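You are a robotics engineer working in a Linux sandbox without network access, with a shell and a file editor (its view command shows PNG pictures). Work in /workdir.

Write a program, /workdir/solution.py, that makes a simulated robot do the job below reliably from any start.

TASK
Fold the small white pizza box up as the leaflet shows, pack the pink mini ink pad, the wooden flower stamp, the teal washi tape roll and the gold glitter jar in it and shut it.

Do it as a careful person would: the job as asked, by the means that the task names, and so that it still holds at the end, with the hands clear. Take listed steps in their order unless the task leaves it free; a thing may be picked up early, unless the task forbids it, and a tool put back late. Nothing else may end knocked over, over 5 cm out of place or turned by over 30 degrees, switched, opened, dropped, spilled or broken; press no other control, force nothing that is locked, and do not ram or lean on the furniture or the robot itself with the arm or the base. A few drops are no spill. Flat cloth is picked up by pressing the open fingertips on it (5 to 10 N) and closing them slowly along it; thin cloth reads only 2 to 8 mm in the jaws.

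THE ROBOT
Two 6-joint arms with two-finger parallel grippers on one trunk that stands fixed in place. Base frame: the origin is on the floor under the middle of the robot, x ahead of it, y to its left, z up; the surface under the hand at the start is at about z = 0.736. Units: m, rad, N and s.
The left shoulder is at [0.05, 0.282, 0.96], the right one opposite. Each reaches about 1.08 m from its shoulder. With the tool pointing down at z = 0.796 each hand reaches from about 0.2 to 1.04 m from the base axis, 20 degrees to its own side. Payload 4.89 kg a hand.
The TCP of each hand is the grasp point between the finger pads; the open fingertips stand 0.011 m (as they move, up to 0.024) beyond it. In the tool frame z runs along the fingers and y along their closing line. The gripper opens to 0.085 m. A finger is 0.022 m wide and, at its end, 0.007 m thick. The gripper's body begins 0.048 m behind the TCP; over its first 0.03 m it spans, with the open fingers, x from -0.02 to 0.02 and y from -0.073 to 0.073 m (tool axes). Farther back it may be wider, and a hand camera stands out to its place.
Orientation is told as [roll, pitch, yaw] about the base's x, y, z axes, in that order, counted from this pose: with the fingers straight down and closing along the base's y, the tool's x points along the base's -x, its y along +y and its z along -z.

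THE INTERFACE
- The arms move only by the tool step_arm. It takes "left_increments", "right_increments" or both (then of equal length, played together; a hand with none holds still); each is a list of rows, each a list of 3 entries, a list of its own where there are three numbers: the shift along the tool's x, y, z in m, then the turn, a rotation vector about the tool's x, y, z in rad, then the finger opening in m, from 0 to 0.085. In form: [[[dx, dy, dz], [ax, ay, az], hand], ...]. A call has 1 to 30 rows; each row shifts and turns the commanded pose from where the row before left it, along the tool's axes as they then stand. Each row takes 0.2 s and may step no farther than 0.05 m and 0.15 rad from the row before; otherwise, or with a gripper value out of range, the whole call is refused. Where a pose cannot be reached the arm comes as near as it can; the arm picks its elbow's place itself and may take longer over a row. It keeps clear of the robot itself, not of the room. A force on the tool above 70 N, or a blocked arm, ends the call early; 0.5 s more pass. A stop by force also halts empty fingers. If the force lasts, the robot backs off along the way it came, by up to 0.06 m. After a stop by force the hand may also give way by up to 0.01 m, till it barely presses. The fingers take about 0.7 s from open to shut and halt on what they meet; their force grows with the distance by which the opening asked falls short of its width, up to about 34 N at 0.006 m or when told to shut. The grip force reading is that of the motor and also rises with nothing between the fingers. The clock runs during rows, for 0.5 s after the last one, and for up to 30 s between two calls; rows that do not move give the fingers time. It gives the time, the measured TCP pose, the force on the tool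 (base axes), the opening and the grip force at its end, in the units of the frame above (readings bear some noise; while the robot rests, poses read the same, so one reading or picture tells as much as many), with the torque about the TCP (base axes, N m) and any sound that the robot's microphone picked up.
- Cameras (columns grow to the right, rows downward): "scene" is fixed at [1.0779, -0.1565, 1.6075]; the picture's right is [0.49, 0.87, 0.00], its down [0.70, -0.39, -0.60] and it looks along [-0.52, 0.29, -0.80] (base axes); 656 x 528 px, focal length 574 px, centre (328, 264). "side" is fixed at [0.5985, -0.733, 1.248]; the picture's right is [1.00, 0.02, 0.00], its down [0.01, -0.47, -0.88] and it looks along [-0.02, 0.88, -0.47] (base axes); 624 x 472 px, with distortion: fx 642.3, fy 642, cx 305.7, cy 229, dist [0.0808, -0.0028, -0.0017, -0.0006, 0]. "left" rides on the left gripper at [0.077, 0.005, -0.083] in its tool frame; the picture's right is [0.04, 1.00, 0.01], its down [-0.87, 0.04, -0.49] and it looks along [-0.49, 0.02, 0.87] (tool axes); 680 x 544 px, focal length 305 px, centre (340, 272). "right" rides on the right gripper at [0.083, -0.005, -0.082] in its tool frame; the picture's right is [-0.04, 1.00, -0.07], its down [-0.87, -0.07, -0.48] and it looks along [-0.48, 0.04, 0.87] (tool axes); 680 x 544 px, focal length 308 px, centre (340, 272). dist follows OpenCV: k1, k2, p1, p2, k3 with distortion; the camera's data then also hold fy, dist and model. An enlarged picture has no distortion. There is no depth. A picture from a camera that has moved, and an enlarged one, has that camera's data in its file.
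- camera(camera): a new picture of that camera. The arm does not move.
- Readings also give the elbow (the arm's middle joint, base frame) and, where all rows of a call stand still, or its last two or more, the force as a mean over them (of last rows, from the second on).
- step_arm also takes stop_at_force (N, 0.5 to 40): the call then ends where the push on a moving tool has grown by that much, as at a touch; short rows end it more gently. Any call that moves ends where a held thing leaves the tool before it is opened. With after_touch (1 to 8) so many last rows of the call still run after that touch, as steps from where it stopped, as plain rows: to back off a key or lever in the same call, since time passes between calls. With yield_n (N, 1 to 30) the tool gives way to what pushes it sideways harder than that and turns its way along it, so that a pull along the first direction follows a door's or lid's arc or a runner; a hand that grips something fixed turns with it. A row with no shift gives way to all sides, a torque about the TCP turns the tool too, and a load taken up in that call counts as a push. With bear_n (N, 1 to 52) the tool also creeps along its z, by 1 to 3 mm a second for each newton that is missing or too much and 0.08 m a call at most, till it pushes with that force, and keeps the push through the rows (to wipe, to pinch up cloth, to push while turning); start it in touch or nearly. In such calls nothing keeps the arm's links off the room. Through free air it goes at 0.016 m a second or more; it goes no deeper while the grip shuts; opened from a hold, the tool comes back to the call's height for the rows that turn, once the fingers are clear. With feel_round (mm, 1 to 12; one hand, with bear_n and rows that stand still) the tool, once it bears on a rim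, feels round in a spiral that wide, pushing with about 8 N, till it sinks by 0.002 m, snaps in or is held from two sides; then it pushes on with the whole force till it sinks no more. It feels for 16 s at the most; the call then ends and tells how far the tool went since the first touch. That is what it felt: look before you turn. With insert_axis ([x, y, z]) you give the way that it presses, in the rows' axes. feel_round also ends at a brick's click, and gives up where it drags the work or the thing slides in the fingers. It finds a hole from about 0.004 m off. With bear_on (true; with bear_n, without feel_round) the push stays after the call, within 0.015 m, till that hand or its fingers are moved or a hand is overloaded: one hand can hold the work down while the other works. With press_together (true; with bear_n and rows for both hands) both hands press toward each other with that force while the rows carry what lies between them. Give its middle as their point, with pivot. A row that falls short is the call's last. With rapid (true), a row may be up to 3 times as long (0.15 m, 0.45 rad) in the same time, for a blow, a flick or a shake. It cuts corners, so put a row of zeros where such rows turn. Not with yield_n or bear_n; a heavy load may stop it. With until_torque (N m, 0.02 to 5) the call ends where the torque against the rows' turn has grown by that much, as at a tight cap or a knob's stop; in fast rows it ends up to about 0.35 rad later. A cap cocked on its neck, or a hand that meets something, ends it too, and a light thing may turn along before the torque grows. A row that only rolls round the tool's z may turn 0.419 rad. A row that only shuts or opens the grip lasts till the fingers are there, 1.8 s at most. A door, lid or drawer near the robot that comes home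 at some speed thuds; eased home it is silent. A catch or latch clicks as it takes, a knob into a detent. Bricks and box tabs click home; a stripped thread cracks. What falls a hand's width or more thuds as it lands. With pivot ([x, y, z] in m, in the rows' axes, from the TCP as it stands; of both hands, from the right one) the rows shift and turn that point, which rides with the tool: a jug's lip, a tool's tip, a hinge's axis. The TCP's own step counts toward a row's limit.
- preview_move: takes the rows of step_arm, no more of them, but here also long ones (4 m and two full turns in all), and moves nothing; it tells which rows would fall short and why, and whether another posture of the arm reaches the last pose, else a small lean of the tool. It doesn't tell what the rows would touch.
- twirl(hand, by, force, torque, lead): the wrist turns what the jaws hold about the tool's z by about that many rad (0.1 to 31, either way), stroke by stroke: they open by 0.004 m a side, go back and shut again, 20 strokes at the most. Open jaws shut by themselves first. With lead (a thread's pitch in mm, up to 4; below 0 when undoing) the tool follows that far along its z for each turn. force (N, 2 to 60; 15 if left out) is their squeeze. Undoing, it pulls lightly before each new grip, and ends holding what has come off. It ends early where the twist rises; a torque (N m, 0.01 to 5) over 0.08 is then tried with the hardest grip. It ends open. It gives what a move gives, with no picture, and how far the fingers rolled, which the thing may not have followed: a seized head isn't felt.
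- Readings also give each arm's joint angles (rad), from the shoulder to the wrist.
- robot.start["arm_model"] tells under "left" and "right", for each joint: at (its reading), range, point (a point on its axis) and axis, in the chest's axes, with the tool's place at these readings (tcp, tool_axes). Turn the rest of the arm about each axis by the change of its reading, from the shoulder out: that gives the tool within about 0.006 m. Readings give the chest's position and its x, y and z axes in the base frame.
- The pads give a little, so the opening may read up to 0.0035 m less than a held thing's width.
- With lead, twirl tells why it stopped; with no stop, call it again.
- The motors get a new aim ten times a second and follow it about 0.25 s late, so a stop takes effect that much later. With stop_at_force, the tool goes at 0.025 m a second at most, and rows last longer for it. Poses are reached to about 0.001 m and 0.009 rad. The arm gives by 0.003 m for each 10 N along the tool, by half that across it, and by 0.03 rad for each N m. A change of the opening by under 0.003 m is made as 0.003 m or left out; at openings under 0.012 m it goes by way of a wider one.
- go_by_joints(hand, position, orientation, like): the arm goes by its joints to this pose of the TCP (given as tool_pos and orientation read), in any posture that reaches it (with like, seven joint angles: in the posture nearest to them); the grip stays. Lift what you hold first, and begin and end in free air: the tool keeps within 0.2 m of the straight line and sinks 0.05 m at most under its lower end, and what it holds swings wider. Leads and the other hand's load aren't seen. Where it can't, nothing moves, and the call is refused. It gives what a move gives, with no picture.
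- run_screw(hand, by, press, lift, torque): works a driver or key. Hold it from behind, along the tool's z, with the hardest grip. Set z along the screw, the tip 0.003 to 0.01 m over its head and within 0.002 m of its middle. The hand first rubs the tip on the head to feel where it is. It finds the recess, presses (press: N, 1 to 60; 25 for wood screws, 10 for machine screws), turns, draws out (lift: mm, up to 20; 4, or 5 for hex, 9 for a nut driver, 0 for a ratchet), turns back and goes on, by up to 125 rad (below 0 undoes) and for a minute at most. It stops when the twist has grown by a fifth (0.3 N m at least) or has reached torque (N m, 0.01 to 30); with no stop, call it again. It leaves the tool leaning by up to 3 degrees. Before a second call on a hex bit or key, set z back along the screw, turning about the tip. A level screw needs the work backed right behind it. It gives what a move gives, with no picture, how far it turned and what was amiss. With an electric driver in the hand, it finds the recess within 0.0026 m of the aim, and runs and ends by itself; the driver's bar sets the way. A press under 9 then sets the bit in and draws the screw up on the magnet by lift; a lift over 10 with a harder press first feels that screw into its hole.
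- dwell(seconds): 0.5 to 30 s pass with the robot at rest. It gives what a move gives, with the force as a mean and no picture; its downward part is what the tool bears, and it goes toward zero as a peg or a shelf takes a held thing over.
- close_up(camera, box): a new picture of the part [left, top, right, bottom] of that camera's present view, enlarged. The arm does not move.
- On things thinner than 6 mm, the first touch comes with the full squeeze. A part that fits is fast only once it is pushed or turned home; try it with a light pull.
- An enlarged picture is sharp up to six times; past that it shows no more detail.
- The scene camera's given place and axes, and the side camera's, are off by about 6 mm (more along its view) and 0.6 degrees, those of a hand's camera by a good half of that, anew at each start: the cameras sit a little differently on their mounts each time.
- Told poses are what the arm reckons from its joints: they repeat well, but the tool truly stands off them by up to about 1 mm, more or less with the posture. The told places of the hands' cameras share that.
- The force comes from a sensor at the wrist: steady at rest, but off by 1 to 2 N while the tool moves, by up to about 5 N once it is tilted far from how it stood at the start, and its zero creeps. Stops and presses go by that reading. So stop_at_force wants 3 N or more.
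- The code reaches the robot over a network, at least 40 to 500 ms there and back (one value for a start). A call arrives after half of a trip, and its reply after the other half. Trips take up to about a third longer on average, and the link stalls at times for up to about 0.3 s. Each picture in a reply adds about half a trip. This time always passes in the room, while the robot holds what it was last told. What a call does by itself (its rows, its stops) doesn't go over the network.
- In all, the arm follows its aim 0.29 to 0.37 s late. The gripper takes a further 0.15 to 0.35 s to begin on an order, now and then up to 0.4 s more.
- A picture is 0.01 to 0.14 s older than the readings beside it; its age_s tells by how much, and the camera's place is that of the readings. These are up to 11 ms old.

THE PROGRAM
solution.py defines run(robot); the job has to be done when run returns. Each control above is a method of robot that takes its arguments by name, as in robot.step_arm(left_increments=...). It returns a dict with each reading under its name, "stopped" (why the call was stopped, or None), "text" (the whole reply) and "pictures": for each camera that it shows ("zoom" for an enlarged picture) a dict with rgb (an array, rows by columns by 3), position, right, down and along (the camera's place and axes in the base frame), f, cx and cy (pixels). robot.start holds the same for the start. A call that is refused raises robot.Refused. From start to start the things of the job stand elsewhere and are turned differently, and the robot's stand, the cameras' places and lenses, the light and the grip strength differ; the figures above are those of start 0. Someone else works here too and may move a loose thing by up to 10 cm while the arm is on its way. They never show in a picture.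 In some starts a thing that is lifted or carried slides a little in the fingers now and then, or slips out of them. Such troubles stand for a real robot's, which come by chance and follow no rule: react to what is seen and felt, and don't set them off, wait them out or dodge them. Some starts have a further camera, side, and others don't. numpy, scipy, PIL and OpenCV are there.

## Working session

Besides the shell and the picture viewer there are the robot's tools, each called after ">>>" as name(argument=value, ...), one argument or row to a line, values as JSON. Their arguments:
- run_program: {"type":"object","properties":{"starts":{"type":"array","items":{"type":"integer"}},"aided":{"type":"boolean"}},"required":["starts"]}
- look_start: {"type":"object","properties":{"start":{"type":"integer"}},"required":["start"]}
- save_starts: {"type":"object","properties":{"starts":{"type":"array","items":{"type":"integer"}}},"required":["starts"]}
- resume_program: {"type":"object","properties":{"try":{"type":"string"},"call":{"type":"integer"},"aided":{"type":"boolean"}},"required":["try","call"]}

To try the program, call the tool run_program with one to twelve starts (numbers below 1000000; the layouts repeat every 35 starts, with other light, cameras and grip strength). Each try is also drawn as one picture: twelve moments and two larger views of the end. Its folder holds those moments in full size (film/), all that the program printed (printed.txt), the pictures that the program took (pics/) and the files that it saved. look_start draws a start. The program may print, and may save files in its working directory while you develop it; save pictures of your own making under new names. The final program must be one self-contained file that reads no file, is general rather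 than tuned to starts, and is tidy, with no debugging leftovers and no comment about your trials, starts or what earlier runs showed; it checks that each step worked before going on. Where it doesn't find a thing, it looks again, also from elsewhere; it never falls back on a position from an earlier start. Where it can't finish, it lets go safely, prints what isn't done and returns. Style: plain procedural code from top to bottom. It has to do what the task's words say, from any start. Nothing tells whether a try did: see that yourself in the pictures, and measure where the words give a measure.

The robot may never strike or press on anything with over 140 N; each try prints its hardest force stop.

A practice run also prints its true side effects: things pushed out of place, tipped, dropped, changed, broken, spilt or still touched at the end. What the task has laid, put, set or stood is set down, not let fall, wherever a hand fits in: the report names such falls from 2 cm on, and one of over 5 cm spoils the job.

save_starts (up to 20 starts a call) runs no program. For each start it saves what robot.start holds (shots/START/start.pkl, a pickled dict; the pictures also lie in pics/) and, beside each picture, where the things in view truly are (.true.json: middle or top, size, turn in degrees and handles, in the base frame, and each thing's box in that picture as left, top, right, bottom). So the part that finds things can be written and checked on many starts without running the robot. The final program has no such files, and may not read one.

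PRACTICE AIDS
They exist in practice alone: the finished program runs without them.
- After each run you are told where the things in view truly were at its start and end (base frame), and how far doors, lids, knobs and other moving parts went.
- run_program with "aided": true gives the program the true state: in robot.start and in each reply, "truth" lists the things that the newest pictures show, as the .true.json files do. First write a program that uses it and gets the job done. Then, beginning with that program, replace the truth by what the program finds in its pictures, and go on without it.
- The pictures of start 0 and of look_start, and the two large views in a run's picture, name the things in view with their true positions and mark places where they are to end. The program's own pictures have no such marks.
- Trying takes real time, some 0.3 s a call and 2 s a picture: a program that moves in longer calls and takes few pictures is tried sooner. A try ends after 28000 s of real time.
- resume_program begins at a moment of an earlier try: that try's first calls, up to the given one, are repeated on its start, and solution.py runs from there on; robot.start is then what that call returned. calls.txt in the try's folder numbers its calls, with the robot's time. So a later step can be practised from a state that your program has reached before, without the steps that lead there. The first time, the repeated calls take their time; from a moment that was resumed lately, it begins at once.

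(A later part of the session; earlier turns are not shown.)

```bash
cd /workdir && sed -n 520,1020p solution.py
```

```text
    table = state['box'][2]
    frames = panel_frames(np.zeros(4), state['folds'])
    points = np.vstack([PANELS[name]['points'] @ frames[name][0].T + frames[name][1] for name in names])
    along = np.vstack([np.cross(UP, PANELS[name]['normals']) @ frames[name][0].T for name in names])
    scores, half = np.zeros((len(yaws), *MAP_SHAPE), np.float32), 80
    for level in (3, 32, 40):
        on_level = (abs(points[:, 2] - level) < 4) & (abs(along[:, 2]) < 0.3)
        if on_level.sum() > 20:
            lines = np.pad(line_map(views, table + level)[0], half)
            lines = np.dstack([lines.real, lines.imag]).astype(np.float32)
            for score, yaw in zip(scores, yaws):
                cells = np.round(points[on_level] @ turn(UP, yaw).T / MAP_CELL).astype(int) + half
                twice = 2 * (bearing(along[on_level]) + yaw + 90)
                stencil = np.zeros((2 * half + 1, 2 * half + 1, 2), np.float32)
                np.add.at(stencil, (cells[:, 0], cells[:, 1]), np.column_stack([cos(twice), sin(twice)]))
                score += cv2.matchTemplate(lines, stencil, cv2.TM_CCORR)
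    for _ in range(6):
        k, i, j = np.unravel_index(scores.argmax(), scores.shape)
        scores[max(k - 3, 0):k + 4, max(i - 3, 0):i + 4, max(j - 3, 0):j + 4] = 0
        yield np.r_[MAP_CORNER + MAP_CELL * np.array([i, j]), table, yaws[k]]


# ---------------------------------------------------------------- looking

def take_view(hand):
    picture = call('camera', camera=HANDS[hand])['pictures'][HANDS[hand]]
    return make_view(hand, picture, *measured(hand), state['aims'][hand][2])


def views_from(poses, height):
    with suppress(Blocked):
        travel({hand: within_reach(hand, pose) for hand, pose in poses.items()}, height)
    call('dwell', seconds=0.5)
    return [take_view(hand) for hand in poses]


def views_of_box(y=0, height=100):
    """Pictures of the box from its left and from its right."""
    ahead = np.clip(state['box'][3] + 90, -20, 25)
    return views_from({hand: world_pose(to_world((0, y, 185)) - 90 * heading(ahead + 90 * hand), OPEN,
                                        ahead + 90 * hand, 27) for hand in HANDS}, height)


def search_box(views, names, yaws, guesses=(), height=False):
    """The best fit anywhere in the pictures. Once its back wall is bent, the box lies on its floor or on its lid."""
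    folds, fits = state['folds'], []
    for _ in {folds['floor'], folds['back']}:
        fits += [fit_box(views, pose, names, height) for pose in (*guesses, *box_candidates(views, names, yaws))]
        folds.update(floor=folds['back'], back=folds['floor'])
    return max(fits, key=lambda fit: fit[2])


def measure_fold(views, name):
    """Sets a crease to the angle at which its rim matches the pictures best, in doubt near the expected one."""
    angles, scores = np.arange(-12.0, 126.0), []
    for angle in angles:
        shown, sure = rim_scores(views, state['box'], {**state['folds'], name: angle}, SHOWN_BY.get(name, [name]))
        scores.append((shown - 0.25 - 0.15 * sure).sum())
    favour = (1 + 0.5 * np.exp(-((angles - state['folds'][name]) / 15) ** 4)) * np.where(abs(angles) < 8, 0.6, 1)
    angle = angles[(ndimage.gaussian_filter1d(scores, 1).clip(1) * favour).argmax()]
    state['folds'][name] = angle * (angle > 11)


def look(firm, unsure=(), y=0, height=100):
    """Finds the box by its firm panels, anywhere on the table if need be, then measures the unsure creases."""
    yaws = state['box'][3] + np.arange(-60, 61, 3)
    for least in (0.64, 0.6, 0.55):
        views = views_of_box(y, height)
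        pose, folds, match = fit_box(views, state['box'], firm)
        if match < 0.72:
            pose, folds, match = search_box(views, firm, yaws, [state['box']])
        near = match > least and length(pose[:2] - state['box'][:2]) < 40
        if match < least:
            pose, folds, match = search_box(survey(), firm, yaws, [state['box']])
        if match > 0.55:
            state['box'] = pose
            state['folds'].update(floor=folds['floor'], back=folds['back'])
        if near:
            state['folds'].update(folds)
            for name in unsure:
                measure_fold(views, name)
            return views
    raise Unfinished('the box is not to be found')


def survey():
    """Pictures of the whole table from high above."""
    return [view for x, lean in ((510, -30), (600, 0), (785, 22))
            for view in views_from({hand: world_pose((x, -250 * hand, state['box'][2] + 330), OPEN, 0, lean)
                                    for hand in HANDS}, 250)]


def map_table(views):
    """Finds the table's front edge, and each cell's distance from whatever else stands on the table."""
    points, detail, yellow, seen = map_points(state['box'][2], 2), 0, 0, 1e-15
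    for view in views:
        pixels = project(view, points)
        colour = np.log(sample(view['rgb'], pixels) + 20)
        sharp = length(cv2.GaussianBlur(colour, (0, 0), 0.8) - cv2.GaussianBlur(colour, (0, 0), 2.5))
        weight = in_picture(view, pixels) / length(points - view['eye']) ** 3
        tint = cv2.GaussianBlur(colour @ YELLOW, (0, 0), 1.5)
        yellow = yellow + (tint - np.percentile(tint[weight > 0], 35)) * weight
        detail, seen = detail + ndimage.maximum_filter(sharp, 3) * weight, seen + weight
    detail, yellow, points = (detail / seen)[::2, ::2], (yellow / seen)[::2, ::2], map_points(state['box'][2])

    middle = to_world((0, 66, 0))
    angle, back, aside = np.meshgrid(np.arange(-35, 35, 0.5), np.arange(0, 500, 4), np.arange(-500, 400, 10),
                                     indexing='ij')
    lines = np.stack([middle[0] - back * cos(angle) - aside * sin(angle),
                      middle[1] - back * sin(angle) + aside * cos(angle)], -1)
    cover = on_map(np.minimum(detail / 0.12, 1), lines).mean(2)
    nearest = np.flatnonzero(cover.max(0) > 0.8 * cover.max())[0]
    i, j = np.unravel_index(ndimage.uniform_filter(cover, 3)[:, :nearest + 6].argmax(), cover[:, :nearest + 6].shape)
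    state['edge'] = heading(angle[i, j, 0])[:2], middle @ heading(angle[i, j, 0]) - back[i, j, 0]

    card = np.zeros(MAP_SHAPE, np.uint8)
    for panel in PANELS.values():
        corners = (to_world(np.pad(panel['hull'], ((0, 0), (0, 1))))[:, :2] - MAP_CORNER) / MAP_CELL
        cv2.fillConvexPoly(card, corners[:, ::-1].round().astype(np.int32), 1)
    things = (detail > 0.07) | (yellow > 0.25)
    things &= (on_table(points) > 24) & (ndimage.distance_transform_edt(card == 0) > 3.5)
    taken = np.zeros(MAP_SHAPE, np.uint8)
    for contour in cv2.findContours(things.astype(np.uint8), cv2.RETR_EXTERNAL, cv2.CHAIN_APPROX_NONE)[0]:
        if len(contour) > 30:
            hull, oblong = cv2.convexHull(contour), cv2.boxPoints(cv2.minAreaRect(contour)).round().astype(np.int32)
            cv2.fillConvexPoly(taken, oblong if cv2.contourArea(hull) > 0.85 * cv2.contourArea(oblong) else hull, 1)
    state['room'] = MAP_CELL * (ndimage.distance_transform_edt(1 - taken) - ndimage.distance_transform_edt(taken))


def on_map(cells, points):
    return ndimage.map_coordinates(cells, np.moveaxis((points[..., :2] - MAP_CORNER) / MAP_CELL, -1, 0),
                                   order=1, mode='nearest')


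def on_table(points):
    """How far points lie behind the table's front edge."""
    return points[..., :2] @ state['edge'][0] - state['edge'][1]


def feel_table_height():
    """Lowers a fingertip onto the blank until the arm gives and feels it."""
    spot = to_world((0, 30, 0))
    azimuth = bearing(spot - arm_base(LEFT)) - np.interp(length((spot - arm_base(LEFT))[:2]), [450, 750], [80, 20])
    high, low = (world_pose(spot + UP * z, 0, azimuth, 27, spot=(11, 0)) for z in (17, -11))
    with suppress(Blocked):
        travel({LEFT: high, RIGHT: world_pose((500, -300, spot[2] + 300), OPEN, 45, 10)}, 300)
        free = reading(LEFT, 'ft_force')
        for share in np.arange(1, 10) / 9:
            move(LEFT, blend(high, low, share))
            if (measured(LEFT)[0] - state['aims'][LEFT][0])[2] > 2 and (reading(LEFT, 'ft_force') - free)[2] > 2.5:
                return fingertip(LEFT, (11, 0))[2] - 3
    return None


def find_blank():
    """Finds the flat blank, feels the table's height on it and trues up the hand cameras by it."""
    reaches = (20, 14, 14, 8, 4, 2.5, 2)
    for least in (0.68, 0.66, 0.62, 0.58):
        state['mounts'] = {hand: np.zeros(6) for hand in HANDS}
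        views = survey()
        pose = search_box(views, PANELS, np.arange(-270.0, 90.0, 3), height=True)[0]
        pose, _, match = fit_box(views, pose, PANELS, height=True, mounts=True, reaches=reaches)
        if match < least:
            continue
        state['box'] = pose
        felt = feel_table_height()
        pose[2] = felt or pose[2]
        near = views_of_box(y=30)
        state['box'] = fit_box(views + near, pose, PANELS, mounts=True, reaches=reaches[2:])[0]
        if felt and min(rim_match(some, state['box'], state['folds'], PANELS) for some in (views, near)) > least:
            map_table(views)
            return
    raise Unfinished('the flat box is not to be found')


# ---------------------------------------------------------------- sliding the box to where it can be worked on

def mirrored(*points):
    return np.array([(side * x, y, 0.0) for x, y in points for side in HANDS])


TRAY_OUTLINE = [(78, y) for y in range(-84, 125, 26)]
LID_OUTLINE = [(95, 146), (104, 163), (104, 193), (104, 224), (104, 255), (80, 280), (55, 305), (18, 305)]
BLANK_OUTLINE = [(24, -167), (72, -167), (105, -128)] + [(116, y) for y in range(-107, 125, 28)] + LID_OUTLINE
# Notches in the blank's right half: a point of each of their two edges, and the way the edge faces.
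NOTCHES = [([(90, 124.3, 0), (88, 136, 0)], [90, -42]), ([(90, -128, 0), (73.6, -133, 0)], [-90, -4])]

# For each part of the job: the room it needs, the points that must be on the table, and where the wrists go.
NEEDS = {
    'sides': (mirrored(*BLANK_OUTLINE, (140, -12), (140, 12)), mirrored((60, -60)),
              {hand: [(150 * hand, 0, 0), (125 * hand, -115, 0), (125 * hand, 115, 0)] for hand in HANDS}),
    'front': (mirrored(*TRAY_OUTLINE, *LID_OUTLINE, (75, -120), (72, -167)), mirrored((10, -135)),
              {LEFT: [(-180, -77, 0), (-125, 40, 0)], RIGHT: [(0, -200, 0), (0, -45, 0)]}),
    'lid': (mirrored(*TRAY_OUTLINE, *LID_OUTLINE, (122, 185), (20, 322)), mirrored((60, 15)),
            {LEFT: [(-150, 185, 0), (-15, 338, 0)], RIGHT: [(130, 185, 0), (75, 140, 0), (0, -220, 0), (0, 95, 0)]}),
    'packing': (mirrored(*TRAY_OUTLINE, (75, 180), (75, 240), (20, 270)), mirrored((70, -78)),
                {LEFT: [(-80, 245, 0), (-80, -135, 0)], RIGHT: [(-35, 35, 0), (150, 110, 0), (200, -78, 0)]}),
}


def shortfall(job, places, yaw):
    """How many mm of room, table and reach a job lacks with the box at each of the places."""
    outline, support, wrists = NEEDS[job]

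    def placed(points):
        return places[..., None, :2] + (np.asarray(points, float) @ turn(UP, yaw).T)[:, :2]

    return ((8 - on_map(state['room'], placed(outline))).clip(0).max(-1) + (-on_table(placed(support))).clip(0).max(-1)
            + sum(out_of_reach(hand, placed(wrists[hand])).max(-1) for hand in HANDS) * 1.5)


def straight_ahead(places):
    """The direction halfway between the two arms' directions to a place."""
    return sum(bearing(places[..., :2] - arm_base(hand)[:2]) for hand in HANDS) / 2


def best_pose(weights):
    """The pose, with the lid pointing away from the robot, that best suits the weighted jobs."""
    places, yaws = state['box'][:2] + 8.0 * (np.indices((81, 81)).reshape(2, -1).T - 40), np.arange(-102, -69, 4)
    costs = [sum(weight * shortfall(job, places, yaw) for job, weight in weights.items())
             + 0.03 * length(places - state['box'][:2]) + 0.3 * abs(yaw + 90 - 0.5 * straight_ahead(places))
             for yaw in yaws]
    k, i = np.unravel_index(np.argmin(costs), np.shape(costs))
    return np.r_[places[i], state['box'][2], yaws[k]]


def sliding_path(goal):
    """Poses from the blank's to the goal that keep it on the table and clear of other things."""
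    count = int(max(abs(goal[3] - state['box'][3]) / 5, length(goal[:2] - state['box'][:2]) / 15)) + 3
    path, outline = np.linspace(state['box'], goal, count), mirrored(*BLANK_OUTLINE)

    def bent(change):
        return path + np.pad(change.reshape(-1, 2), ((1, 1), (0, 2)))

    def costs(change):
        rims = np.array([to_world(outline, pose) for pose in bent(change)])
        middles = np.array([to_world((0, 66, 0), pose) for pose in bent(change)])
        return np.r_[np.diff(middles, axis=0).ravel(), 2 * (12 - on_map(state['room'], rims)).clip(0).ravel(),
                     (110 - on_table(middles)).clip(0)]

    return bent(least_squares(costs, np.zeros(2 * count - 4), x_scale=20, max_nfev=40).x)


def in_notch(hand, notch, side, jaw, pose, play=0.6, z=0):
    """The pose in which one open finger stands in a notch; unlike shut fingers it gives when it grazes the table."""
    points, normals = np.array(notch[0]) * (side, 1, 1), np.array([heading(way) for way in notch[1]]) * (side, 1, 1)
    azimuth = 10 + hand * (65 + np.clip(wrap(hand * (bearing((0, 66, 0) - points[0]) + pose[3] - 10) - 65), -50, 50))
    section = np.array([(x, y, 0) for x in (-11, 11) for y in (-3.5, 3.5)]) @ turn(UP, azimuth - pose[3]).T
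    spot = np.linalg.solve(normals[:, :2], (normals * points).sum(1) - (section @ normals.T).min(0) + play)
    return world_pose(to_world((*spot, z), pose), OPEN, azimuth, roll=-5 * jaw, spot=(0, jaw * (OPEN / 2 + 3.5)))


def sliding_strain(grip, path):
    """At each pose, by how much the hands are too near each other, out of reach, or over other things."""
    wrists, lack = {}, 0
    for hand, (notch, side, jaw) in grip.items():
        poses = [in_notch(hand, notch, side, jaw, pose) for pose in path]
        wrists[hand] = np.array([wrist_of(pose) for pose in poses])
        fingers = np.array([[tcp + 50 * way * axes[:, 1] for way in HANDS] for tcp, axes, _ in poses])
        lack += out_of_reach(hand, wrists[hand]) + (20 - on_map(state['room'], fingers)).clip(0).max(1)
    apart = (wrists[LEFT] - wrists[RIGHT]) @ heading(straight_ahead(path[0]) + 90)
    return np.maximum(200 - apart, 2 * lack) - apart / 100


def sliding_grip(path, barred):
    """How far along the path the blank can be led in one go, and each hand's notch, its side and the finger."""
    grips = [{LEFT: (NOTCHES[left], side, jaws[0]), RIGHT: (NOTCHES[right], -side, jaws[1])}
             for (left, right), side, *jaws in product(((0, 0), (0, 1), (1, 0)), HANDS, HANDS, HANDS)]
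    strains = np.maximum.accumulate([sliding_strain(grip, path) + 25 * barred.count(grip) for grip in grips], axis=1)
    for allowed in (10, 30, 45):
        count = (strains.min(0) < allowed).sum()
        if count > 2:
            break
    return count, grips[strains[:, count - 1].argmin()]


def turn_blank():
    """Leads the flat blank into the working pose with a fingertip in a notch on either side."""
    def fingers(poses, play, z):
        return {hand: [in_notch(hand, *grip[hand], pose, play, low[hand] + z) for pose in poses] for hand in HANDS}

    goal, low, barred = best_pose({**dict.fromkeys(NEEDS, 0.15), 'sides': 1}), dict.fromkeys(HANDS, 0), []
    for _ in range(14):
        if abs(goal[3] - state['box'][3]) < 6 and length(goal[:2] - state['box'][:2]) < 12:
            return
        path = sliding_path(goal)
        count, grip = sliding_grip(path[:13], barred)
        if count < 2:
            break
        barred.append(grip)
        with suppress(Blocked):
            travel({hand: poses[0] for hand, poses in fingers(path[:1], 3.5, 6).items()}, 90)
            for hand in HANDS:
                low[hand] = graze(hand, partial(in_notch, hand, *grip[hand], path[0], 3.5))
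            barred.clear()
            with suppress(Blocked):
                move_hands(fingers(path[:count], 0.6, -0.5), step=10, wait=2, stop_at_force=20)
            reached = np.argmin(sum(length([pose[0] for pose in poses] - measured(hand)[0])
                                    for hand, poses in fingers(path, 0.6, 0).items()))
            state['box'] = path[reached]
            move_hands(fingers([path[reached]], 3.5, 5), step=6)
        look(PANELS, y=30)
    if abs(goal[3] - state['box'][3]) > 20:
        raise Unfinished('the flat box cannot be turned to face the robot')


def make_room_for(job, firm):
    """Slides the box by its left wall or wing if the next job cannot be done where it lies."""
    def grip(gap):
        return box_pose((-71, 185, 14) if state['folds']['floor'] else (-78, 10, 16), gap, 90, 10)

    for _ in range(3):
        goal = best_pose({job: 1})
        gain = shortfall(job, state['box'], state['box'][3]) - shortfall(job, goal, goal[3])
        if gain < 8 and abs(goal[3] - state['box'][3]) < 15:
            return
        with suppress(Blocked):
            stand_back(RIGHT)
            travel({LEFT: grip(30)}, 110)
            set_gap(LEFT, 0)
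            state['box'] = goal
            move(LEFT, grip(0), step=8, wait=2)
        set_gap(LEFT, 30)
        look(firm, y=60, height=170)


# ---------------------------------------------------------------- folding

LID_PANELS = ['back', 'lid', 'flap', *both('wing')]
FRONT_PANELS = ['front', 'top', 'inner']
FLAT_AFTER_SIDES = ['floor', *FRONT_PANELS, *LID_PANELS]
FLAT_AFTER_FRONT = ['floor', *LID_PANELS]
TRAY_PANELS = both('side', 'back ear')
OPEN_BOX = ['floor', *TRAY_PANELS, *LID_PANELS]


def pad_pose(hand, crease, way, out, z, lean=0):
    """One finger's rubber pad faces a crease from beyond it, so far out and so high."""
    jaw = 1 if abs(wrap(way - 10 * hand)) < 90 else -1
    return box_pose(np.r_[crease, z] + out * heading(way), 40, way + 90 * jaw, lean, 10 * jaw, (11, -20 * jaw))


def lift_edge(hand, crease, way, width, squeeze):
    """Presses a pad against the cut edge of a flat panel and takes it up by friction; tells if it came along."""
    def pad(out, z):
        return pad_pose(hand, crease, way, out, z)

    travel({hand: pad(width + 6, 7)})
    free = reading(hand, 'ft_force')
    low = graze(hand, lambda z: pad(width + 5, z))
    squeeze = press(hand, lambda depth: pad(width - depth, low), squeeze, 1.3 * squeeze)
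    arc = [pad(width * cos(a) - squeeze, low + 0.3 + 0.92 * width * sin(a)) for a in range(4, 53, 4)]
    move(hand, *arc, step=10, wait=1)
    felt = length(reading(hand, 'ft_force') - free) > 4
    move(hand, pad(width + 10, 32), pad(width + 10, 55), step=15)
    return felt


def fold_over(hand, crease, way, width, angle, seconds):
    """Folds a lifted panel well past upright and keeps it there, for it springs back by about half."""
    def pad(out, z):
        return pad_pose(hand, crease, way, out, z, 8)

    def arc(a):
        return pad((width - 7) * cos(a) + 1.5 * sin(a), 1.5 + (width - 7) * sin(a) - 1.5 * cos(a))

    travel({hand: pad(width + 7, 5)})
    move(hand, pad(0.88 * width, 5), pad(0.66 * width, 0.4 * width), *map(arc, np.linspace(60, angle, 8)), step=6)
    call('dwell', seconds=seconds)
    move(hand, *map(arc, np.linspace(angle, 50, 6)), pad(30, 60), step=10)


def fold_panel(name, hand, crease, way, width, angle, rest, holder, firm):
    """Lifts a panel and folds it over to the angle, until it rests about where it should."""
    folds = state['folds']
    for attempt in range(7):
        with suppress(Blocked):
            hold_down(-hand, *holder)
            if folds[name] < 17:
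                folds[name] = 28 * lift_edge(hand, crease, way, width, 17 + attempt / 2)
            else:
                fold_over(hand, crease, way, width, angle, 12 if rest > 70 else 0.5)
                folds[name] = rest
        look([panel for panel in firm if panel != name], [name], y=min(crease[1], 230))
        if folds[name] >= rest - 3 - attempt:
            return
    raise Unfinished('a panel of the box does not stay folded')


def sweep_ear(side, end, start, angle):
    """Swings the ear at the front (-1) or back (+1) end of a side wall inward with the shut fingers."""
    tilt = min(state['folds']['side', side], 88)
    up_wall, off_wall = np.array([side * cos(tilt), 0, sin(tilt)]), np.array([-side * sin(tilt), 0, cos(tilt)])
    along_wall, corner = np.array([0, end, 0]), np.array([76.5 * side, 78.2 * end, 1.5])

    def finger(a, height=13):
        point = (corner + height * up_wall + 30 * (along_wall * cos(a) + off_wall * sin(a))
                 - 13.5 * (off_wall * cos(a) - along_wall * sin(a)))
        return box_pose(point, 0, inward(side), 12)

    travel({side: finger(start)})
    move(side, *map(finger, np.linspace(start, angle, 17)), step=10, wait=2)
    move(side, *map(finger, (125, 95, 65)), finger(60, 65), step=15)


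def nudge_side(side, x):
    def finger(x, z):
        return box_pose((x * side, 0, z), 0, inward(side), 12, spot=(-11, 0))

    travel({side: finger(100, 28)})
    move(side, finger(x, 28), step=6, wait=8)
    move(side, finger(95, 28), finger(95, 70), step=20)


def fold_ears(side):
    folds, ears = state['folds'], {-1: ('front ear', side), 1: ('back ear', side)}
    for attempt in range(4):
        with suppress(Blocked):
            hold_down(-side, -30 * side, 0, gap=50)
            for end, ear in ears.items():
                if folds[ear] < 70:
                    sweep_ear(side, end, max(folds[ear], 0) - 32, 156 + 4 * attempt)
                    folds[ear] = 80
            nudge_side(side, 75.5 - 1.5 * attempt)
        look(FLAT_AFTER_SIDES, [('side', side), *ears.values()])
        if folds['side', side] >= 80 - attempt and min(folds[ear] for ear in ears.values()) >= 70 - 4 * attempt:
            return
    raise Unfinished('an ear does not stay folded in')


def on_inner_wall(front, top, inner, along, off):
    """The y and z of a point so far along the inner wall and so far off its outer face."""
    point = np.array([-81.6, 1.5])
    for angle, width in ((front, 39.1), (front + top, 6.6), (front + top + inner, along)):
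        point = point + width * np.array([-cos(angle), sin(angle)])
    return point - off * np.array([sin(angle), cos(angle)])


def rolling_finger(y, z, gap=0, roll=0):
    return box_pose((0, y, z), gap, inward(RIGHT), roll=roll, spot=(0, -gap / 2))


def raise_front_wall():
    """Gets under the lifted inner wall and pushes the front wall up by it."""
    travel({RIGHT: rolling_finger(-182, 5)})
    move(RIGHT, *[rolling_finger(y, z) for y, z in ((-171, 5), (-164, 16), (-156.7, 22), (-148, 24), (-140, 25))],
         step=4, wait=1)
    rising = [on_inner_wall(front, 14, inner, along, 8) - (5, 7.5)
              for front, inner, along in ((12, 72, 25), (35, 70, 27), (60, 70, 28), (72, 73, 28), (77, 81, 28))]
    move(RIGHT, *[rolling_finger(*point) for point in rising], rolling_finger(*rising[-1], 0, 5), step=5, wait=1)
    for gap in (13, 20, 28):
        move(RIGHT, rolling_finger(*rising[-1], gap, 5), step=2, wait=1)


def catch_front_wall():
    """Stands a front wall that has sprung half open up again with the rear finger."""
    travel({RIGHT: rolling_finger(-50, 48, 75, -20)})
    move(RIGHT, rolling_finger(-30, 54, 75, -20), rolling_finger(-16, 62, 75, -20), step=4)
    for gap in (65, 55, 46, 38, 32):
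        move(RIGHT, rolling_finger(-86.5 + gap * cos(20), 37 + gap * sin(20), gap, -20), step=4, wait=1)


def roll_inner_wall():
    """With the jaws astride the front wall, turns the inner wall down over the ears."""
    for a, roll, back in ((0, -15, 3), (15, -20, 3), (30, -20, 2.5), (42, -15, 1.5), (52, -10, 0), (62, -5, 0),
                          (71, 0, 0)):
        y, z = -80.5 + 24 * cos(a) + 1.5 * sin(a) + a / 18, 46 - 26 * sin(a) + 1.5 * cos(a) - a / 18
        move(RIGHT, rolling_finger(y - back, z, (y + 84) / cos(roll), roll), step=3, wait=2)


def lock_front_wall():
    """Squeezes the double wall while the other hand bears on its top, until the tabs click into their slots."""
    clicks = state['clicks']
    move(RIGHT, box_pose((0, -75, 10), 24, inward(RIGHT)), step=3, wait=1)
    move(RIGHT, box_pose((0, -78.2, 11), 0, inward(RIGHT)), wait=4)
    above, pressed = (box_pose((-58, -77, z), 0, inward(LEFT), 30, spot=(11, 0)) for z in (50, 34))
    travel({LEFT: box_pose((-85, 30, 70), 0, inward(LEFT), 30)})
    travel({LEFT: above})
    move(LEFT, pressed, step=2, wait=1)
    for _ in range(6):
        set_gap(RIGHT, 12.5)
        if state['clicks'] >= clicks + 2:
            break
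        set_gap(RIGHT, 0)
    move(LEFT, raised(above, 75))
    set_gap(RIGHT, 40)


def fold_front():
    folds, clicks = state['folds'], state['clicks']
    for attempt in range(7):
        with suppress(Blocked):
            hold_down(LEFT, -5, 40, force=34 if folds['inner'] < 15 else 24)
            if folds['inner'] < 15:
                folds['inner'] = 26 * lift_edge(RIGHT, (0, -122.7), -90, 41.3, 18 + attempt / 2)
            else:
                (catch_front_wall if folds['front'] else raise_front_wall)()
                folds.update(front=52, top=33, inner=73)
                roll_inner_wall()
                lock_front_wall()
        if state['clicks'] > clicks:
```

```bash
cd /workdir && sed -n 1020,1512p solution.py
```

```text
        if state['clicks'] > clicks:
            folds.update(front=89.5, top=80, inner=99)
            look(LID_PANELS, both('side', 'back ear'))
            return
        look([*FLAT_AFTER_FRONT, *both('side', 'back ear')], [] if folds['front'] else ['inner'], y=-110)
    raise Unfinished('the front wall is not locked')


def tray_finger(angle, radius, below, roll):
    """The rear finger's pad meets the tilted tray's front edge, with its tip so far below that."""
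    point = 0, 81.6 - radius * cos(angle) + below * sin(roll), 2 + radius * sin(angle) - below * cos(roll)
    return box_pose(point, 70, inward(RIGHT), roll=-roll, spot=(0, 35))


def fold_back_wall():
    """With the lid held down, stands the tray on its back wall; the box then lies on its lid."""
    folds = state['folds']
    for _ in range(4):
        bent = max(folds['back'], folds['floor'])
        with suppress(Blocked):
            hold_down(LEFT, -10, 205, height=170)
            if bent < 15:
                travel({RIGHT: tray_finger(0, 177, -4, 10)})
                move(RIGHT, tray_finger(0, 160, -4, 10), step=4, wait=1)
                move(RIGHT, *[tray_finger(a, 160 + a / 25, -4, 10) for a in range(5, 56, 5)], step=20, wait=5)
                move(RIGHT, tray_finger(35, 163, -4, 10), tray_finger(22, 167, -4, 10), step=12)
                move(RIGHT, tray_finger(20, 185, 0, 30), step=12)
            else:
                travel({RIGHT: tray_finger(bent, 185, 0, 30)}, 170)
            start = max(bent, 20) - 5
            move(RIGHT, tray_finger(start, 185, 18, 30), tray_finger(start, 165, 18, 30), step=8)
            arc = [tray_finger(a, 165, np.interp(a, [45, 99], [18, 30]), np.interp(a, [40, 80], [30, 10]))
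                   for a in np.linspace(start, 99, 18)]
            move(RIGHT, *arc, step=20)
            call('dwell', seconds=20)
            move(RIGHT, *arc[:2:-1], tray_finger(35, 190, 18, 30), tray_finger(48, 200, 0, 10), step=20)
        folds.update(floor=42, back=0)
        views = views_of_box(150, 185)
        if fit_box(views, state['box'], LID_PANELS)[2] < 0.45:
            folds.update(floor=0, back=25)
            look(TRAY_PANELS, ['back'], y=60)
        else:
            look(LID_PANELS, ['floor'], y=150)
        if max(folds['floor'], folds['back']) > 32:
            return
    raise Unfinished('the back wall does not stay folded')


def tip_back():
    """Lays the tray back on its floor."""
    def finger(a):
        point = 20, 81.6 - 110 * cos(a) + 6 * sin(a), 1.5 + 110 * sin(a) + 6 * cos(a)
        return box_pose(point, 0, inward(RIGHT), 27, spot=(11, 0))

    for _ in range(4):
        if not state['folds']['floor']:
            return
        with suppress(Blocked):
            travel({RIGHT: finger(65)}, 160)
            move(RIGHT, *map(finger, range(60, -1, -5)), step=8)
            state['folds'].update(floor=0, back=state['folds']['floor'])
        look(OPEN_BOX, y=60)
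    raise Unfinished('the box does not stand on its floor')


def fold_box():
    find_blank()
    turn_blank()
    for side in (RIGHT, LEFT):
        fold_panel(('side', side), side, (76.5 * side, 0), 90 - 90 * side, 39.5, 154, 85, (-50 * side, 0, 70),
                   FLAT_AFTER_SIDES)
    for side in HANDS:
        fold_ears(side)
    make_room_for('front', FLAT_AFTER_SIDES)
    fold_front()
    make_room_for('lid', LID_PANELS)
    fold_back_wall()
    for side in (RIGHT, LEFT):
        fold_panel(('wing', side), side, (72.35 * side, 185), 90 - 90 * side, 31.15, 168, 93, (-30 * side, 195, 70),
                   OPEN_BOX)
    fold_panel('flap', LEFT, (-15, 273.7), 90, 30.8, 115, 55, (20, 190, 0, 32), OPEN_BOX)
    make_room_for('packing', OPEN_BOX)
    tip_back()


# ---------------------------------------------------------------- seeing the things

BOARD, FLOOR = 8.0, 3.0
ROUND = 1
TEAL, PINK, RUBBER = (-1, 1, 0), (1, -1.5, 0.5), (1, -1, 0)


def block(points, long, wide):
    return 1.0 * (abs(points.real) < long / 2) * (abs(points.imag) < wide / 2)


# The ways that each thing can lie, the upright one first: its usual length, width and height, the turn after
# which it looks the same, the mix of the colour channels in which it stands out, and how it looks from above in
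# that mix, at points given as complex numbers.
THINGS = {
    'tape roll': [
        ((44.5, 44.5, 20), ROUND, TEAL, lambda p: (abs(p) > 16) & (abs(p) < 22.2)),
        ((20, 44.5, 44.5), 180, TEAL, lambda p: block(p, 19, 39))],
    'ink pad': [
        ((50, 50, 21), 360, PINK, lambda p: block(p, 50, 50) - block(p - 6.5j, 42, 29)),
        ((50, 50, 21), 90, PINK, lambda p: block(p, 50, 50)),
        ((21, 50, 50), 180, PINK, lambda p: block(p, 21, 49))],
    'stamp': [
        ((46, 34, 25), 180, (1, 0, 0), lambda p: 0.3 * block(p, 46, 34) - (abs(p) < 11.6 - np.cos(6 * np.angle(p)))),
        ((46, 34, 25), 180, RUBBER, lambda p: block(p, 43, 31)),
        ((25, 34, 46), 360, (0, 1, 0), lambda p: block(p + 1.5, 22, 34) - block(p - 11, 3, 31)),
        ((25, 46, 34), 360, (0, 1, 0), lambda p: block(p + 1.5, 22, 46) - block(p - 11, 3, 43)),
        ((25, 34, 46), 180, YELLOW, lambda p: block(p, 25, 34)),
        ((25, 46, 34), 180, YELLOW, lambda p: block(p, 25, 46))],
    'glitter jar': [
        ((36.5, 36.5, 28), ROUND, (0.5, 0, 0.5), lambda p: abs(p) < 18.2),
        ((36.5, 36.5, 28), ROUND, YELLOW, lambda p: abs(p) < 16.7),
        ((28, 36.5, 36.5), 360, YELLOW, lambda p: block(p - 4, 20, 32) - 0.3 * block(p + 10, 8, 35))],
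}


def slopes(image):
    return np.dstack(np.gradient(cv2.GaussianBlur(image.astype(np.float32), (0, 0), 1)))


def from_above(view, around, radius, height, cell=1.0):
    """Cells about a place at a height over the table, the logarithm of their colours, and which of them show."""
    count = int(radius / cell)
    cells = around[:2] + cell * (np.indices((2 * count + 1,) * 2).transpose(1, 2, 0) - count)
    pixels = project(view, np.dstack([cells, np.full(cells.shape[:2], state['box'][2] + height)]))
    return cells, np.log(sample(view['rgb'], pixels) + 20), in_picture(view, pixels)


def best_match(matches):
    return max(matches, key=lambda found: found['match'])


def spot_face(view, face, others, around, radius, foot, cell):
    """The best match of a face near a place, apart from other things: how good it is, its place, yaw and size."""
    size, period, mix, shape = face
    cells, colours, seen = from_above(view, around, radius + 40, foot + size[2], cell)
    seen &= on_map(state['clutter'], cells) < 0.5
    for other in others:
        seen &= length(cells - other['place']) > other['size'][:2].min() / 2 + 2
    edges = slopes(colours @ mix)
    edges *= (seen / np.hypot(length(edges), 0.03))[..., None]
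    half, matches = int(40 / cell), []
    fine = cell * (np.indices((4 * half + 2,) * 2).T @ (1j, 1) - (2 * half + 0.5) * (1 + 1j)) / 2
    for yaw, scale in product(np.arange(0, period, 5 * cell), np.arange(0.88, 1.13, 0.03 * cell)):
        drawn = shape(fine / scale * np.exp(-1j * np.radians(yaw))).astype(np.float32)
        stencil = slopes(cv2.resize(drawn, None, fx=0.5, fy=0.5))
        _, match, _, (j, i) = cv2.minMaxLoc(cv2.matchTemplate(edges, stencil / length(stencil).sum(), cv2.TM_CCORR))
        matches.append({'match': match, 'place': cells[i + half, j + half], 'yaw': yaw, 'size': scale * np.array(size)})
    return {**best_match(matches), 'round': period == ROUND}


def spot_thing(view, name, *where):
    """A thing that was missed may lie aslant or on another face; those are plainer, so they have to match better."""
    upright, *tumbled = THINGS[name]
    others = [spot_face(view, face, *where) for face in tumbled if state['misses'][name]]
    for found in others:
        found['match'] **= 2
    found = best_match([spot_face(view, upright, *where), *others])
    found['match'] **= np.interp(state['misses'][name], [1, 5], [1, 0.65])
    return found


def spot_things(views, around, radius, foot=BOARD, cell=1.0, least=0.63):
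    """The things that the pictures show near a place, each where it shows best."""
    best = {}
    for view in views:
        shown = []
        for name in THINGS:
            found = spot_thing(view, name, shown, around, radius, foot, cell)
            if found['match'] > least:
                shown.append(found)
                best[name] = best_match([found, best.get(name, found)])
    state['things'].update(best)
    return best


def search_things():
    spot_things(survey(), state['box'][:2] - (0, 150), 400, cell=2.0, least=0.55)
    stand_back(LEFT)


def mark_clutter():
    """The room's floor, and whatever stands on the table but bears none of the things, is left out of the search."""
    labels = ndimage.label(state['room'] < 0)[0]
    bearing_things = [on_map(labels, thing['place'][None])[0] for thing in state['things'].values()]
    state['clutter'] = 1.0 * (~np.isin(labels, [0, *bearing_things]) | (on_table(map_points(0)) < -20))


def in_box(place):
    return abs(to_box((*place, 0))[:2]).max() < 62


def footing(view, place):
    """The height of what a thing stands on: the box, the yellowish board or the table."""
    cells, colours, seen = from_above(view, place, 200, BOARD, 2)
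    yellow, near = colours[seen] @ YELLOW, abs(length(cells[seen] - place) - 42) < 8
    return FLOOR if in_box(place) else BOARD * (np.mean(yellow[near] > np.percentile(yellow, 20) + 0.17) > 0.2)


def across_arm(place):
    """An azimuth at which the right hand can lean over a place without stretching its arm."""
    return max(bearing(place - arm_base(RIGHT)[:2]) - 100, -80)


def look_at_thing(name):
    """Finds a thing from straight above, and its neighbours with it; tells the height of its foot."""
    misses = state['misses']
    for _ in range(9):
        if name in state['things']:
            place = state['things'][name]['place']
            axes = tool_axes(across_arm(place), -12)
            view, = views_from({RIGHT: (np.r_[place, state['box'][2] + 270] - axes @ HAND_CAMERA, axes, OPEN)}, 170)
            found = spot_things([view], place, 150, FLOOR if in_box(place) else BOARD).get(name)
            if found and length(found['place'] - place) < 30:
                misses[name] = min(misses[name], 1)
                return footing(view, found['place'])
            if found:
                continue
        misses[name] += 1
        if misses[name] > 1:
            search_things()
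    raise Unfinished(f'the {name} is not to be found')


# ---------------------------------------------------------------- packing

# Each thing's place in the box and the hand's azimuth there; the fingers have room in any order.
SLOTS = {'ink pad': ((-29, 34, 0), 90), 'glitter jar': ((40, 35, 0), 180),
         'stamp': ((-37, -33, 0), 180), 'tape roll': ((31, -30, 0), 90)}
CARRYING_HEIGHT = 60.0


def distance_to_thing(points, name):
    thing = state['things'][name]
    local = abs((points[..., :2] - thing['place']) @ turn(UP, thing['yaw'])[:2, :2])
    if thing['round']:
        return length(local) - thing['size'][0] / 2
    beyond = local - thing['size'][:2] / 2
    return length(beyond.clip(0)) + beyond.max(-1).clip(None, 0)


def best_grip(name):
    """The room that the open fingers have round a thing at the best azimuth, that azimuth and the width there."""
    thing, options = state['things'][name], []
    for angle in range(0, 360, 10 if thing['round'] else 90):
        azimuth, width = wrap(thing['yaw'] + angle - 35) + 35, thing['size'][int(angle % 180 == 0)]
        section = np.array([(x, side * (width / 2 + y), 0) for x, y, side in product((-11, 0, 11), (4, 10, 17), HANDS)])
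        fingers = section @ turn(UP, azimuth).T + (*thing['place'], 0)
        room = min(8 * (width == thing['size'][1]), abs(abs(to_box(fingers)[:, :2]).max(1) - 78).min() - 4,
                   *[distance_to_thing(fingers, other).min() for other in state['things'] if other != name])
        if abs(azimuth - 35) < 105:
            options.append((room - abs(azimuth - 45) / 100, azimuth, width))
    return max(options)


def on_edge(thing):
    return thing['size'][2] > thing['size'][0]


def in_slot(name, leeway):
    thing = state['things'][name]
    return not on_edge(thing) and length(thing['place'] - to_world(SLOTS[name][0])[:2]) < leeway


def grip_height(name):
    return max(3, state['things'][name]['size'][2] - 28)


def carry(name, place, foot, azimuth, lean=0):
    """Takes the held thing round the lid and over the wall, and lowers it until it stands."""
    def holding(height):
        point = (*place[:2], state['box'][2] + height + grip_height(name))
        return *world_pose(point, grip_width(RIGHT), azimuth, lean)[:2], 0

    here, axes, _ = lifted = raised(state['aims'][RIGHT], CARRYING_HEIGHT + grip_height(name) - 1)
    detours = [(np.r_[to_world((max(x, 170), 20, 0))[:2], here[2]], axes, 0)
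               for x, y, _ in to_box([here, (*place[:2], 0)]) if y > 62]
    move(RIGHT, lifted, step=12, wait=1)
    move(RIGHT, *detours, holding(CARRYING_HEIGHT), step=25, wait=3)
    move(RIGHT, holding(foot + 15), step=10, stop_at_force=4)
    with suppress(Blocked):
        move(RIGHT, holding(foot - 8), step=1.5, stop_at_force=4)


def set_aside(name, lean=0):
    """Takes the held thing to a free place on the table, with room at its right for the leaning hand."""
    places = to_world([(x, y, 0) for x in range(150, 400, 15) for y in range(-200, 260, 15)])[:, :2]
    others = [distance_to_thing(places - (0, y), other) for other in state['things'] if other != name for y in (0, 100)]
    room = np.min([on_map(state['room'], places), on_table(places) - 30, *others], 0).clip(None, 60)
    lack = out_of_reach(RIGHT, places) + out_of_reach(RIGHT, places - (0, 180))
    spare = places[np.argmax(room - lack - length(places - state['box'][:2]) / 20)]
    carry(name, spare, 0, across_arm(spare), lean)


def let_go():
    state['carrying'] = False
    set_gap(RIGHT, min(grip_width(RIGHT) + 9, OPEN), wait=4)
    move(RIGHT, raised(state['aims'][RIGHT], 60), step=15)


def pack(name, foot):
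    """Puts a thing in its slot, or aside if it is held crosswise or something is in the way.

    A thing that stands too high for the box is set down aslant, so that it comes to lie flat.
    """
    thing, (room, azimuth, width) = state['things'][name], best_grip(name)
    point = (*thing['place'], state['box'][2] + foot + grip_height(name))
    grip = *world_pose(point, width, azimuth)[:2], width + np.clip(8 + room, 6, 14)
    travel({RIGHT: raised(grip, 170)}, 170)
    travel({RIGHT: grip}, 52 + grip_height(name))
    set_gap(RIGHT, 0, wait=5)
    state['carrying'] = abs(grip_width(RIGHT) - width) < 7
    if state['carrying']:
        try:
            if width != thing['size'][1]:
                set_aside(name)
            elif on_edge(thing):
                set_aside(name, -48)
            else:
                carry(name, to_world(SLOTS[name][0]), FLOOR, state['box'][3] + SLOTS[name][1])
        except Blocked:
            if grip_width(RIGHT) > width - 7:
                with suppress(Blocked):
                    set_aside(name)
        thing['place'] = fingertip(RIGHT)[:2]
    let_go()


def pack_things():
    """Each thing gets two tries in a row; the one that is easiest to grip comes first."""
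    def rank(name):
        return -(tried.count(name) // 2), tried.count(name), best_grip(name)[0] if name in state['things'] else -99

    search_things()
    if len(state['things']) > 1:
        mark_clutter()
    tried, seen_from_above = [], []
    for leeway in [8] * 14 + [18, 28, 38, 48, 130]:
        inside = spot_things(look(OPEN_BOX, height=170), state['box'], 62, FLOOR)
        missing = [name for name in THINGS if name not in (*inside, *seen_from_above) or not in_slot(name, leeway)]
        make_room_for('packing', OPEN_BOX)
        if not missing:
            return
        name = max(missing, key=rank)
        tried.append(name)
        with suppress(Blocked):
            stand_back(LEFT)
            foot = look_at_thing(name)
            if in_slot(name, leeway):
                seen_from_above.append(name)
            else:
                seen_from_above.clear()
                pack(name, foot)
    raise Unfinished('not in the box: ' + ', '.join(missing))


# ---------------------------------------------------------------- shutting the lid

SHUT_HEIGHT = 44.0


def on_lid(angle, along, off):
    """The y and z of a point so far along the lid and off its outer face; the back wall goes up first."""
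    back = min(angle, 90)
    return np.array([81.6 + 39.1 * cos(back) + along * cos(angle) + off * sin(angle),
                     1.5 + 39.1 * sin(back) + along * sin(angle) - off * cos(angle)])


def lid_finger(y, z, roll=-10, gap=80):
    """The left hand is open, and its rear finger leads the lid."""
    return box_pose((-14, y, z), gap, inward(LEFT), 15, roll, (0, gap / 2))


def steady_finger(x, y, z, gap=0):
    return box_pose((x, y, z), gap, inward(RIGHT), 35)


def swing_lid():
    """The right hand holds the box by its front wall until the lid is well over."""
    back, lid = state['folds']['back'], state['folds']['lid']
    start = np.degrees(np.arccos((39.1 * cos(back) + 153 * cos(back + lid) + 14) / 192.1))
    rising = [lid_finger(*on_lid(angle, 153, 2) - (0, 22), np.interp(angle, [35, 60], [-4, -10]))
              for angle in np.linspace(start, 90, 12)]
    travel({RIGHT: steady_finger(45, -78.2, 24, 24), LEFT: rising[0]}, 172 + lid / 2)
    set_gap(RIGHT, 0)
    move(LEFT, *rising, *[lid_finger(*on_lid(angle, 131, 1.5)) for angle in range(95, 136, 5)], step=20, wait=1)
    set_gap(RIGHT, 22)
    move(RIGHT, steady_finger(70, -78, 58, 22), steady_finger(170, -90, 90, 22), step=15)
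    move(LEFT, *[lid_finger(*on_lid(angle, 131, 1.5)) for angle in range(140, 163, 5)], step=20, wait=1)


def tuck_flap():
    """With the right hand behind the back wall, the left one's front finger bends the flap in as the lid goes down."""
    def tuck(y, ajar, roll, gap):
        return lid_finger(y, 45.5 + (81.6 - y) * np.tan(np.radians(ajar)), roll, gap)

    move(RIGHT, steady_finger(170, 130, 70), steady_finger(20, 125, 60), steady_finger(-5, 115, 28))
    move(RIGHT, steady_finger(-5, 94, 28), step=6, wait=1)
    for stage in ((-36, 15, 17, 80), (-36, 15, 17, 60), (-8, 15, 17, 60), (-8, 11, 14, 60), (-8, 7, 9, 60),
                  (-8, 4, 5, 64), (-10, 2, 2, 72), (-15, -2, -4, 75)):
        move(LEFT, tuck(*stage), step=3, wait=2)
    move(LEFT, raised(state['aims'][LEFT], 85), step=6)
    move(RIGHT, steady_finger(20, 125, 40), steady_finger(150, 130, 70), step=15)


def press_lid():
    above, home = (box_pose((0, -45, z), 60, 90) for z in (75, 38))
    stand_back(RIGHT)
    travel({LEFT: above}, 120)
    move(LEFT, home, step=3, stop_at_force=12)


def distance_from_edge():
    return on_table(to_world(mirrored((78, -84)))).min()


def push_from_edge():
    """Pushes the shut box by its front wall until it stands well on the table."""
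    def fingers(y):
        return box_pose((0, y, 14), 70, 90, spot=(-11, 0))

    stand_back(RIGHT)
    travel({LEFT: fingers(-120)}, 120)
    state['box'][:3] = to_world((0, 35 - distance_from_edge(), 0))
    move(LEFT, fingers(-83), fingers(-100), step=5, stop_at_force=8)


def lid_height(views):
    """The height at which the two hands' pictures agree on the lid's print; zero if they do nowhere."""
    heights, agreement = np.arange(36, 60, 0.5), []
    for height in heights:
        prints = [from_above(view, state['box'], 45, height)[1] @ (1, 0, -1) for view in views]
        agreement.append(np.corrcoef(prints[0].ravel(), prints[1].ravel())[0, 1])
    return heights[np.argmax(agreement)] * (max(agreement) > 0.7)


def shut_box():
    height = 0
    for _ in range(6):
        with suppress(Blocked):
            if not height:
                swing_lid()
                tuck_flap()
            elif height > SHUT_HEIGHT:
                press_lid()
            else:
                push_from_edge()
        height = lid_height(views_of_box(height=190))
        if 0 < height <= SHUT_HEIGHT and distance_from_edge() > 20:
            return
        if not height:
            state['folds'].update(back=51, lid=51)
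            look(OPEN_BOX, height=200)
    raise Unfinished('the lid does not stay shut')


# ---------------------------------------------------------------- the job

def begin(robot):
    state.update(robot=robot, reading=robot.start, clicks=0, carrying=False, things={}, misses=dict.fromkeys(THINGS, 0),
                 clutter=np.zeros(MAP_SHAPE), box=np.array([0, 0, 740.0, -90]), folds=dict.fromkeys(PANELS, 0.0))
    state['aims'] = {hand: (*measured(hand), OPEN) for hand in HANDS}


def clear_hands():
    """Sets down whatever is still held, lets go and lifts both hands away."""
    if state['carrying']:
        tcp, axes, gap = state['aims'][RIGHT]
        with suppress(Blocked):
            move(RIGHT, (tcp - 60 * UP, axes, gap), step=2, stop_at_force=4)
        state['carrying'] = False
    for hand in HANDS:
        with suppress(Blocked):
            set_gap(hand, min(grip_width(hand) + 12, OPEN))
            move(hand, raised(state['aims'][hand], 60), within_reach(hand, raised(state['aims'][hand], 220)), wait=2)


def run(robot):
    begin(robot)
    to_do = {'folding the box': fold_box, 'packing the things': pack_things, 'shutting the box': shut_box}
    try:
        for name, step in list(to_do.items()):
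            step()
            del to_do[name]
        print('The box is folded, packed and shut.')
    except (Unfinished, Blocked, robot.Refused) as trouble:
        print(f'Not done: {", ".join(to_do)} ({trouble}).')
    clear_hands()
```

```bash
cd /workdir && python3 - <<'EOF'
import glob
def L(d):
    return [l.split() for l in open(d+'/calls.txt') if l[0].isdigit()]
def show(d,a,b):
    C=L(d); print(d,[(C[i][0],C[i][3][0],round(float(C[i][1])-float(C[i-1][1]),1)) for i in range(a,b)])
show('runs/075_start169',187,254)
show('runs/076_start169',181,216)
for d in glob.glob('runs/07[0-4]_start159'):
    C=L(d)
    cams=[i for i,c in enumerate(C) if c[3]=='camera']
    big=[(a,b) for a,b in zip(cams,cams[1:]) if b-a>25]
    print(d,big)
    show(d,big[0][0],big[0][1]+1)
EOF
cat mk.py; ls dev
```

```text
runs/075_start169 [('188', 'c', 0.1), ('189', 'c', 0.1), ('190', 's', 3.3), ('191', 's', 3.3), ('192', 's', 2.2), ('193', 's', 1.2), ('194', 's', 2.4), ('195', 's', 3.4), ('196', 's', 4.1), ('197', 's', 5.0), ('198', 's', 1.8), ('199', 's', 1.4), ('200', 's', 1.6), ('201', 's', 1.8), ('202', 's', 2.0), ('203', 's', 1.8), ('204', 's', 1.6), ('205', 's', 1.4), ('206', 's', 1.3), ('207', 's', 1.5), ('208', 's', 1.5), ('209', 's', 1.8), ('210', 's', 2.4), ('211', 's', 2.2), ('212', 's', 1.4), ('213', 's', 2.7), ('214', 's', 1.8), ('215', 's', 0.7), ('216', 's', 2.7), ('217', 's', 1.0), ('218', 'd', 1.1), ('219', 'c', 0.1), ('220', 'c', 0.2), ('221', 's', 6.5), ('222', 's', 3.3), ('223', 's', 2.2), ('224', 's', 1.2), ('225', 's', 2.6), ('226', 's', 2.1), ('227', 's', 3.0), ('228', 's', 1.4), ('229', 's', 1.4), ('230', 's', 1.4), ('231', 's', 1.4), ('232', 's', 1.9), ('233', 's', 2.3), ('234', 's', 2.0), ('235', 's', 1.8), ('236', 's', 1.6), ('237', 's', 1.4), ('238', 's',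 1.4), ('239', 's', 1.4), ('240', 's', 1.6), ('241', 's', 1.8), ('242', 's', 2.3), ('243', 's', 2.2), ('244', 's', 1.4), ('245', 's', 2.8), ('246', 's', 2.2), ('247', 's', 1.0), ('248', 's', 2.9), ('249', 's', 2.8), ('250', 's', 1.0), ('251', 'd', 1.1), ('252', 'c', 0.1), ('253', 'c', 0.2), ('254', 's', 4.0)]
runs/076_start169 [('182', 'c', 0.1), ('183', 'c', 0.2), ('184', 's', 3.4), ('185', 's', 3.2), ('186', 's', 2.2), ('187', 's', 1.2), ('188', 's', 2.4), ('189', 's', 3.4), ('190', 's', 4.2), ('191', 's', 5.0), ('192', 's', 1.8), ('193', 's', 1.4), ('194', 's', 1.6), ('195', 's', 1.8), ('196', 's', 2.0), ('197', 's', 1.8), ('198', 's', 1.6), ('199', 's', 1.4), ('200', 's', 1.4), ('201', 's', 1.3), ('202', 's', 1.6), ('203', 's', 1.8), ('204', 's', 2.4), ('205', 's', 2.2), ('206', 's', 1.4), ('207', 's', 2.8), ('208', 's', 2.0), ('209', 's', 1.0), ('210', 's', 2.9), ('211', 's', 2.8), ('212', 's', 1.0), ('213', 'd', 1.1), ('214', 'c', 0.1), ('215', 'c', 0.4), ('216', 's', 4.0)]
runs/073_start159 [(175, 201), (202, 234)]
runs/073_start159 [('176', 'c', 0.5), ('177', 's', 3.7), ('178', 's', 3.3), ('179', 's', 2.4), ('180', 's', 1.4), ('181', 's', 2.6), ('182', 's', 3.6), ('183', 's', 4.4), ('184', 's', 5.2), ('185', 's', 2.0), ('186', 's', 1.6), ('187', 's', 1.8), ('188', 's', 2.0), ('189', 's', 2.2), ('190', 's', 2.0), ('191', 's', 1.8), ('192', 's', 1.6), ('193', 's', 1.6), ('194', 's', 2.6), ('195', 's', 2.4), ('196', 's', 2.8), ('197', 's', 1.8), ('198', 's', 1.4), ('199', 's', 3.2), ('200', 's', 1.2), ('201', 'd', 1.4), ('202', 'c', 0.3)]
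# python3 mk.py [final | RUNDIRPREFIX STAGE] ; optional env X=dev/extra.py appended
import sys,glob,zlib,base64,pickle,os
src=''.join(open(f).read() for f in sorted(glob.glob('src/*.py')))
if sys.argv[1:]!=['final']:
    res='_RESUME=None\n'
    if len(sys.argv)>2:
        f=glob.glob(f'runs/{sys.argv[1]}*/state_{sys.argv[2]}.pkl'); f=min(f,key=len); raw=open(f,'rb').read(); print(f,'call',pickle.loads(raw)['n'])
        res=f'import pickle,zlib,base64\n_RESUME=pickle.loads(zlib.decompress(base64.b64decode({base64.b64encode(zlib.compress(raw))!r})))\n'
    src+=res+open('dev/shim.py').read()+(open(os.environ['X']).read() if os.environ.get('X') else '')
open('solution.py','w').write(src); compile(src,'s','exec')
b.py
e1.py
e10.py
e11.py
e12.py
e13.py
e14.py
e15.py
e16.py
e17.py
e18.py
e19.py
e2.py
e20.py
e21.py
e22.py
e3.py
e4.py
e5.py
e6.py
e7.py
e8.py
e9.py
ed.py
lib0.py
off.py
shim.py
stages.py
util.py
x1.py
x2.py
x3.py
x4.py
x5.py
x6.py
```

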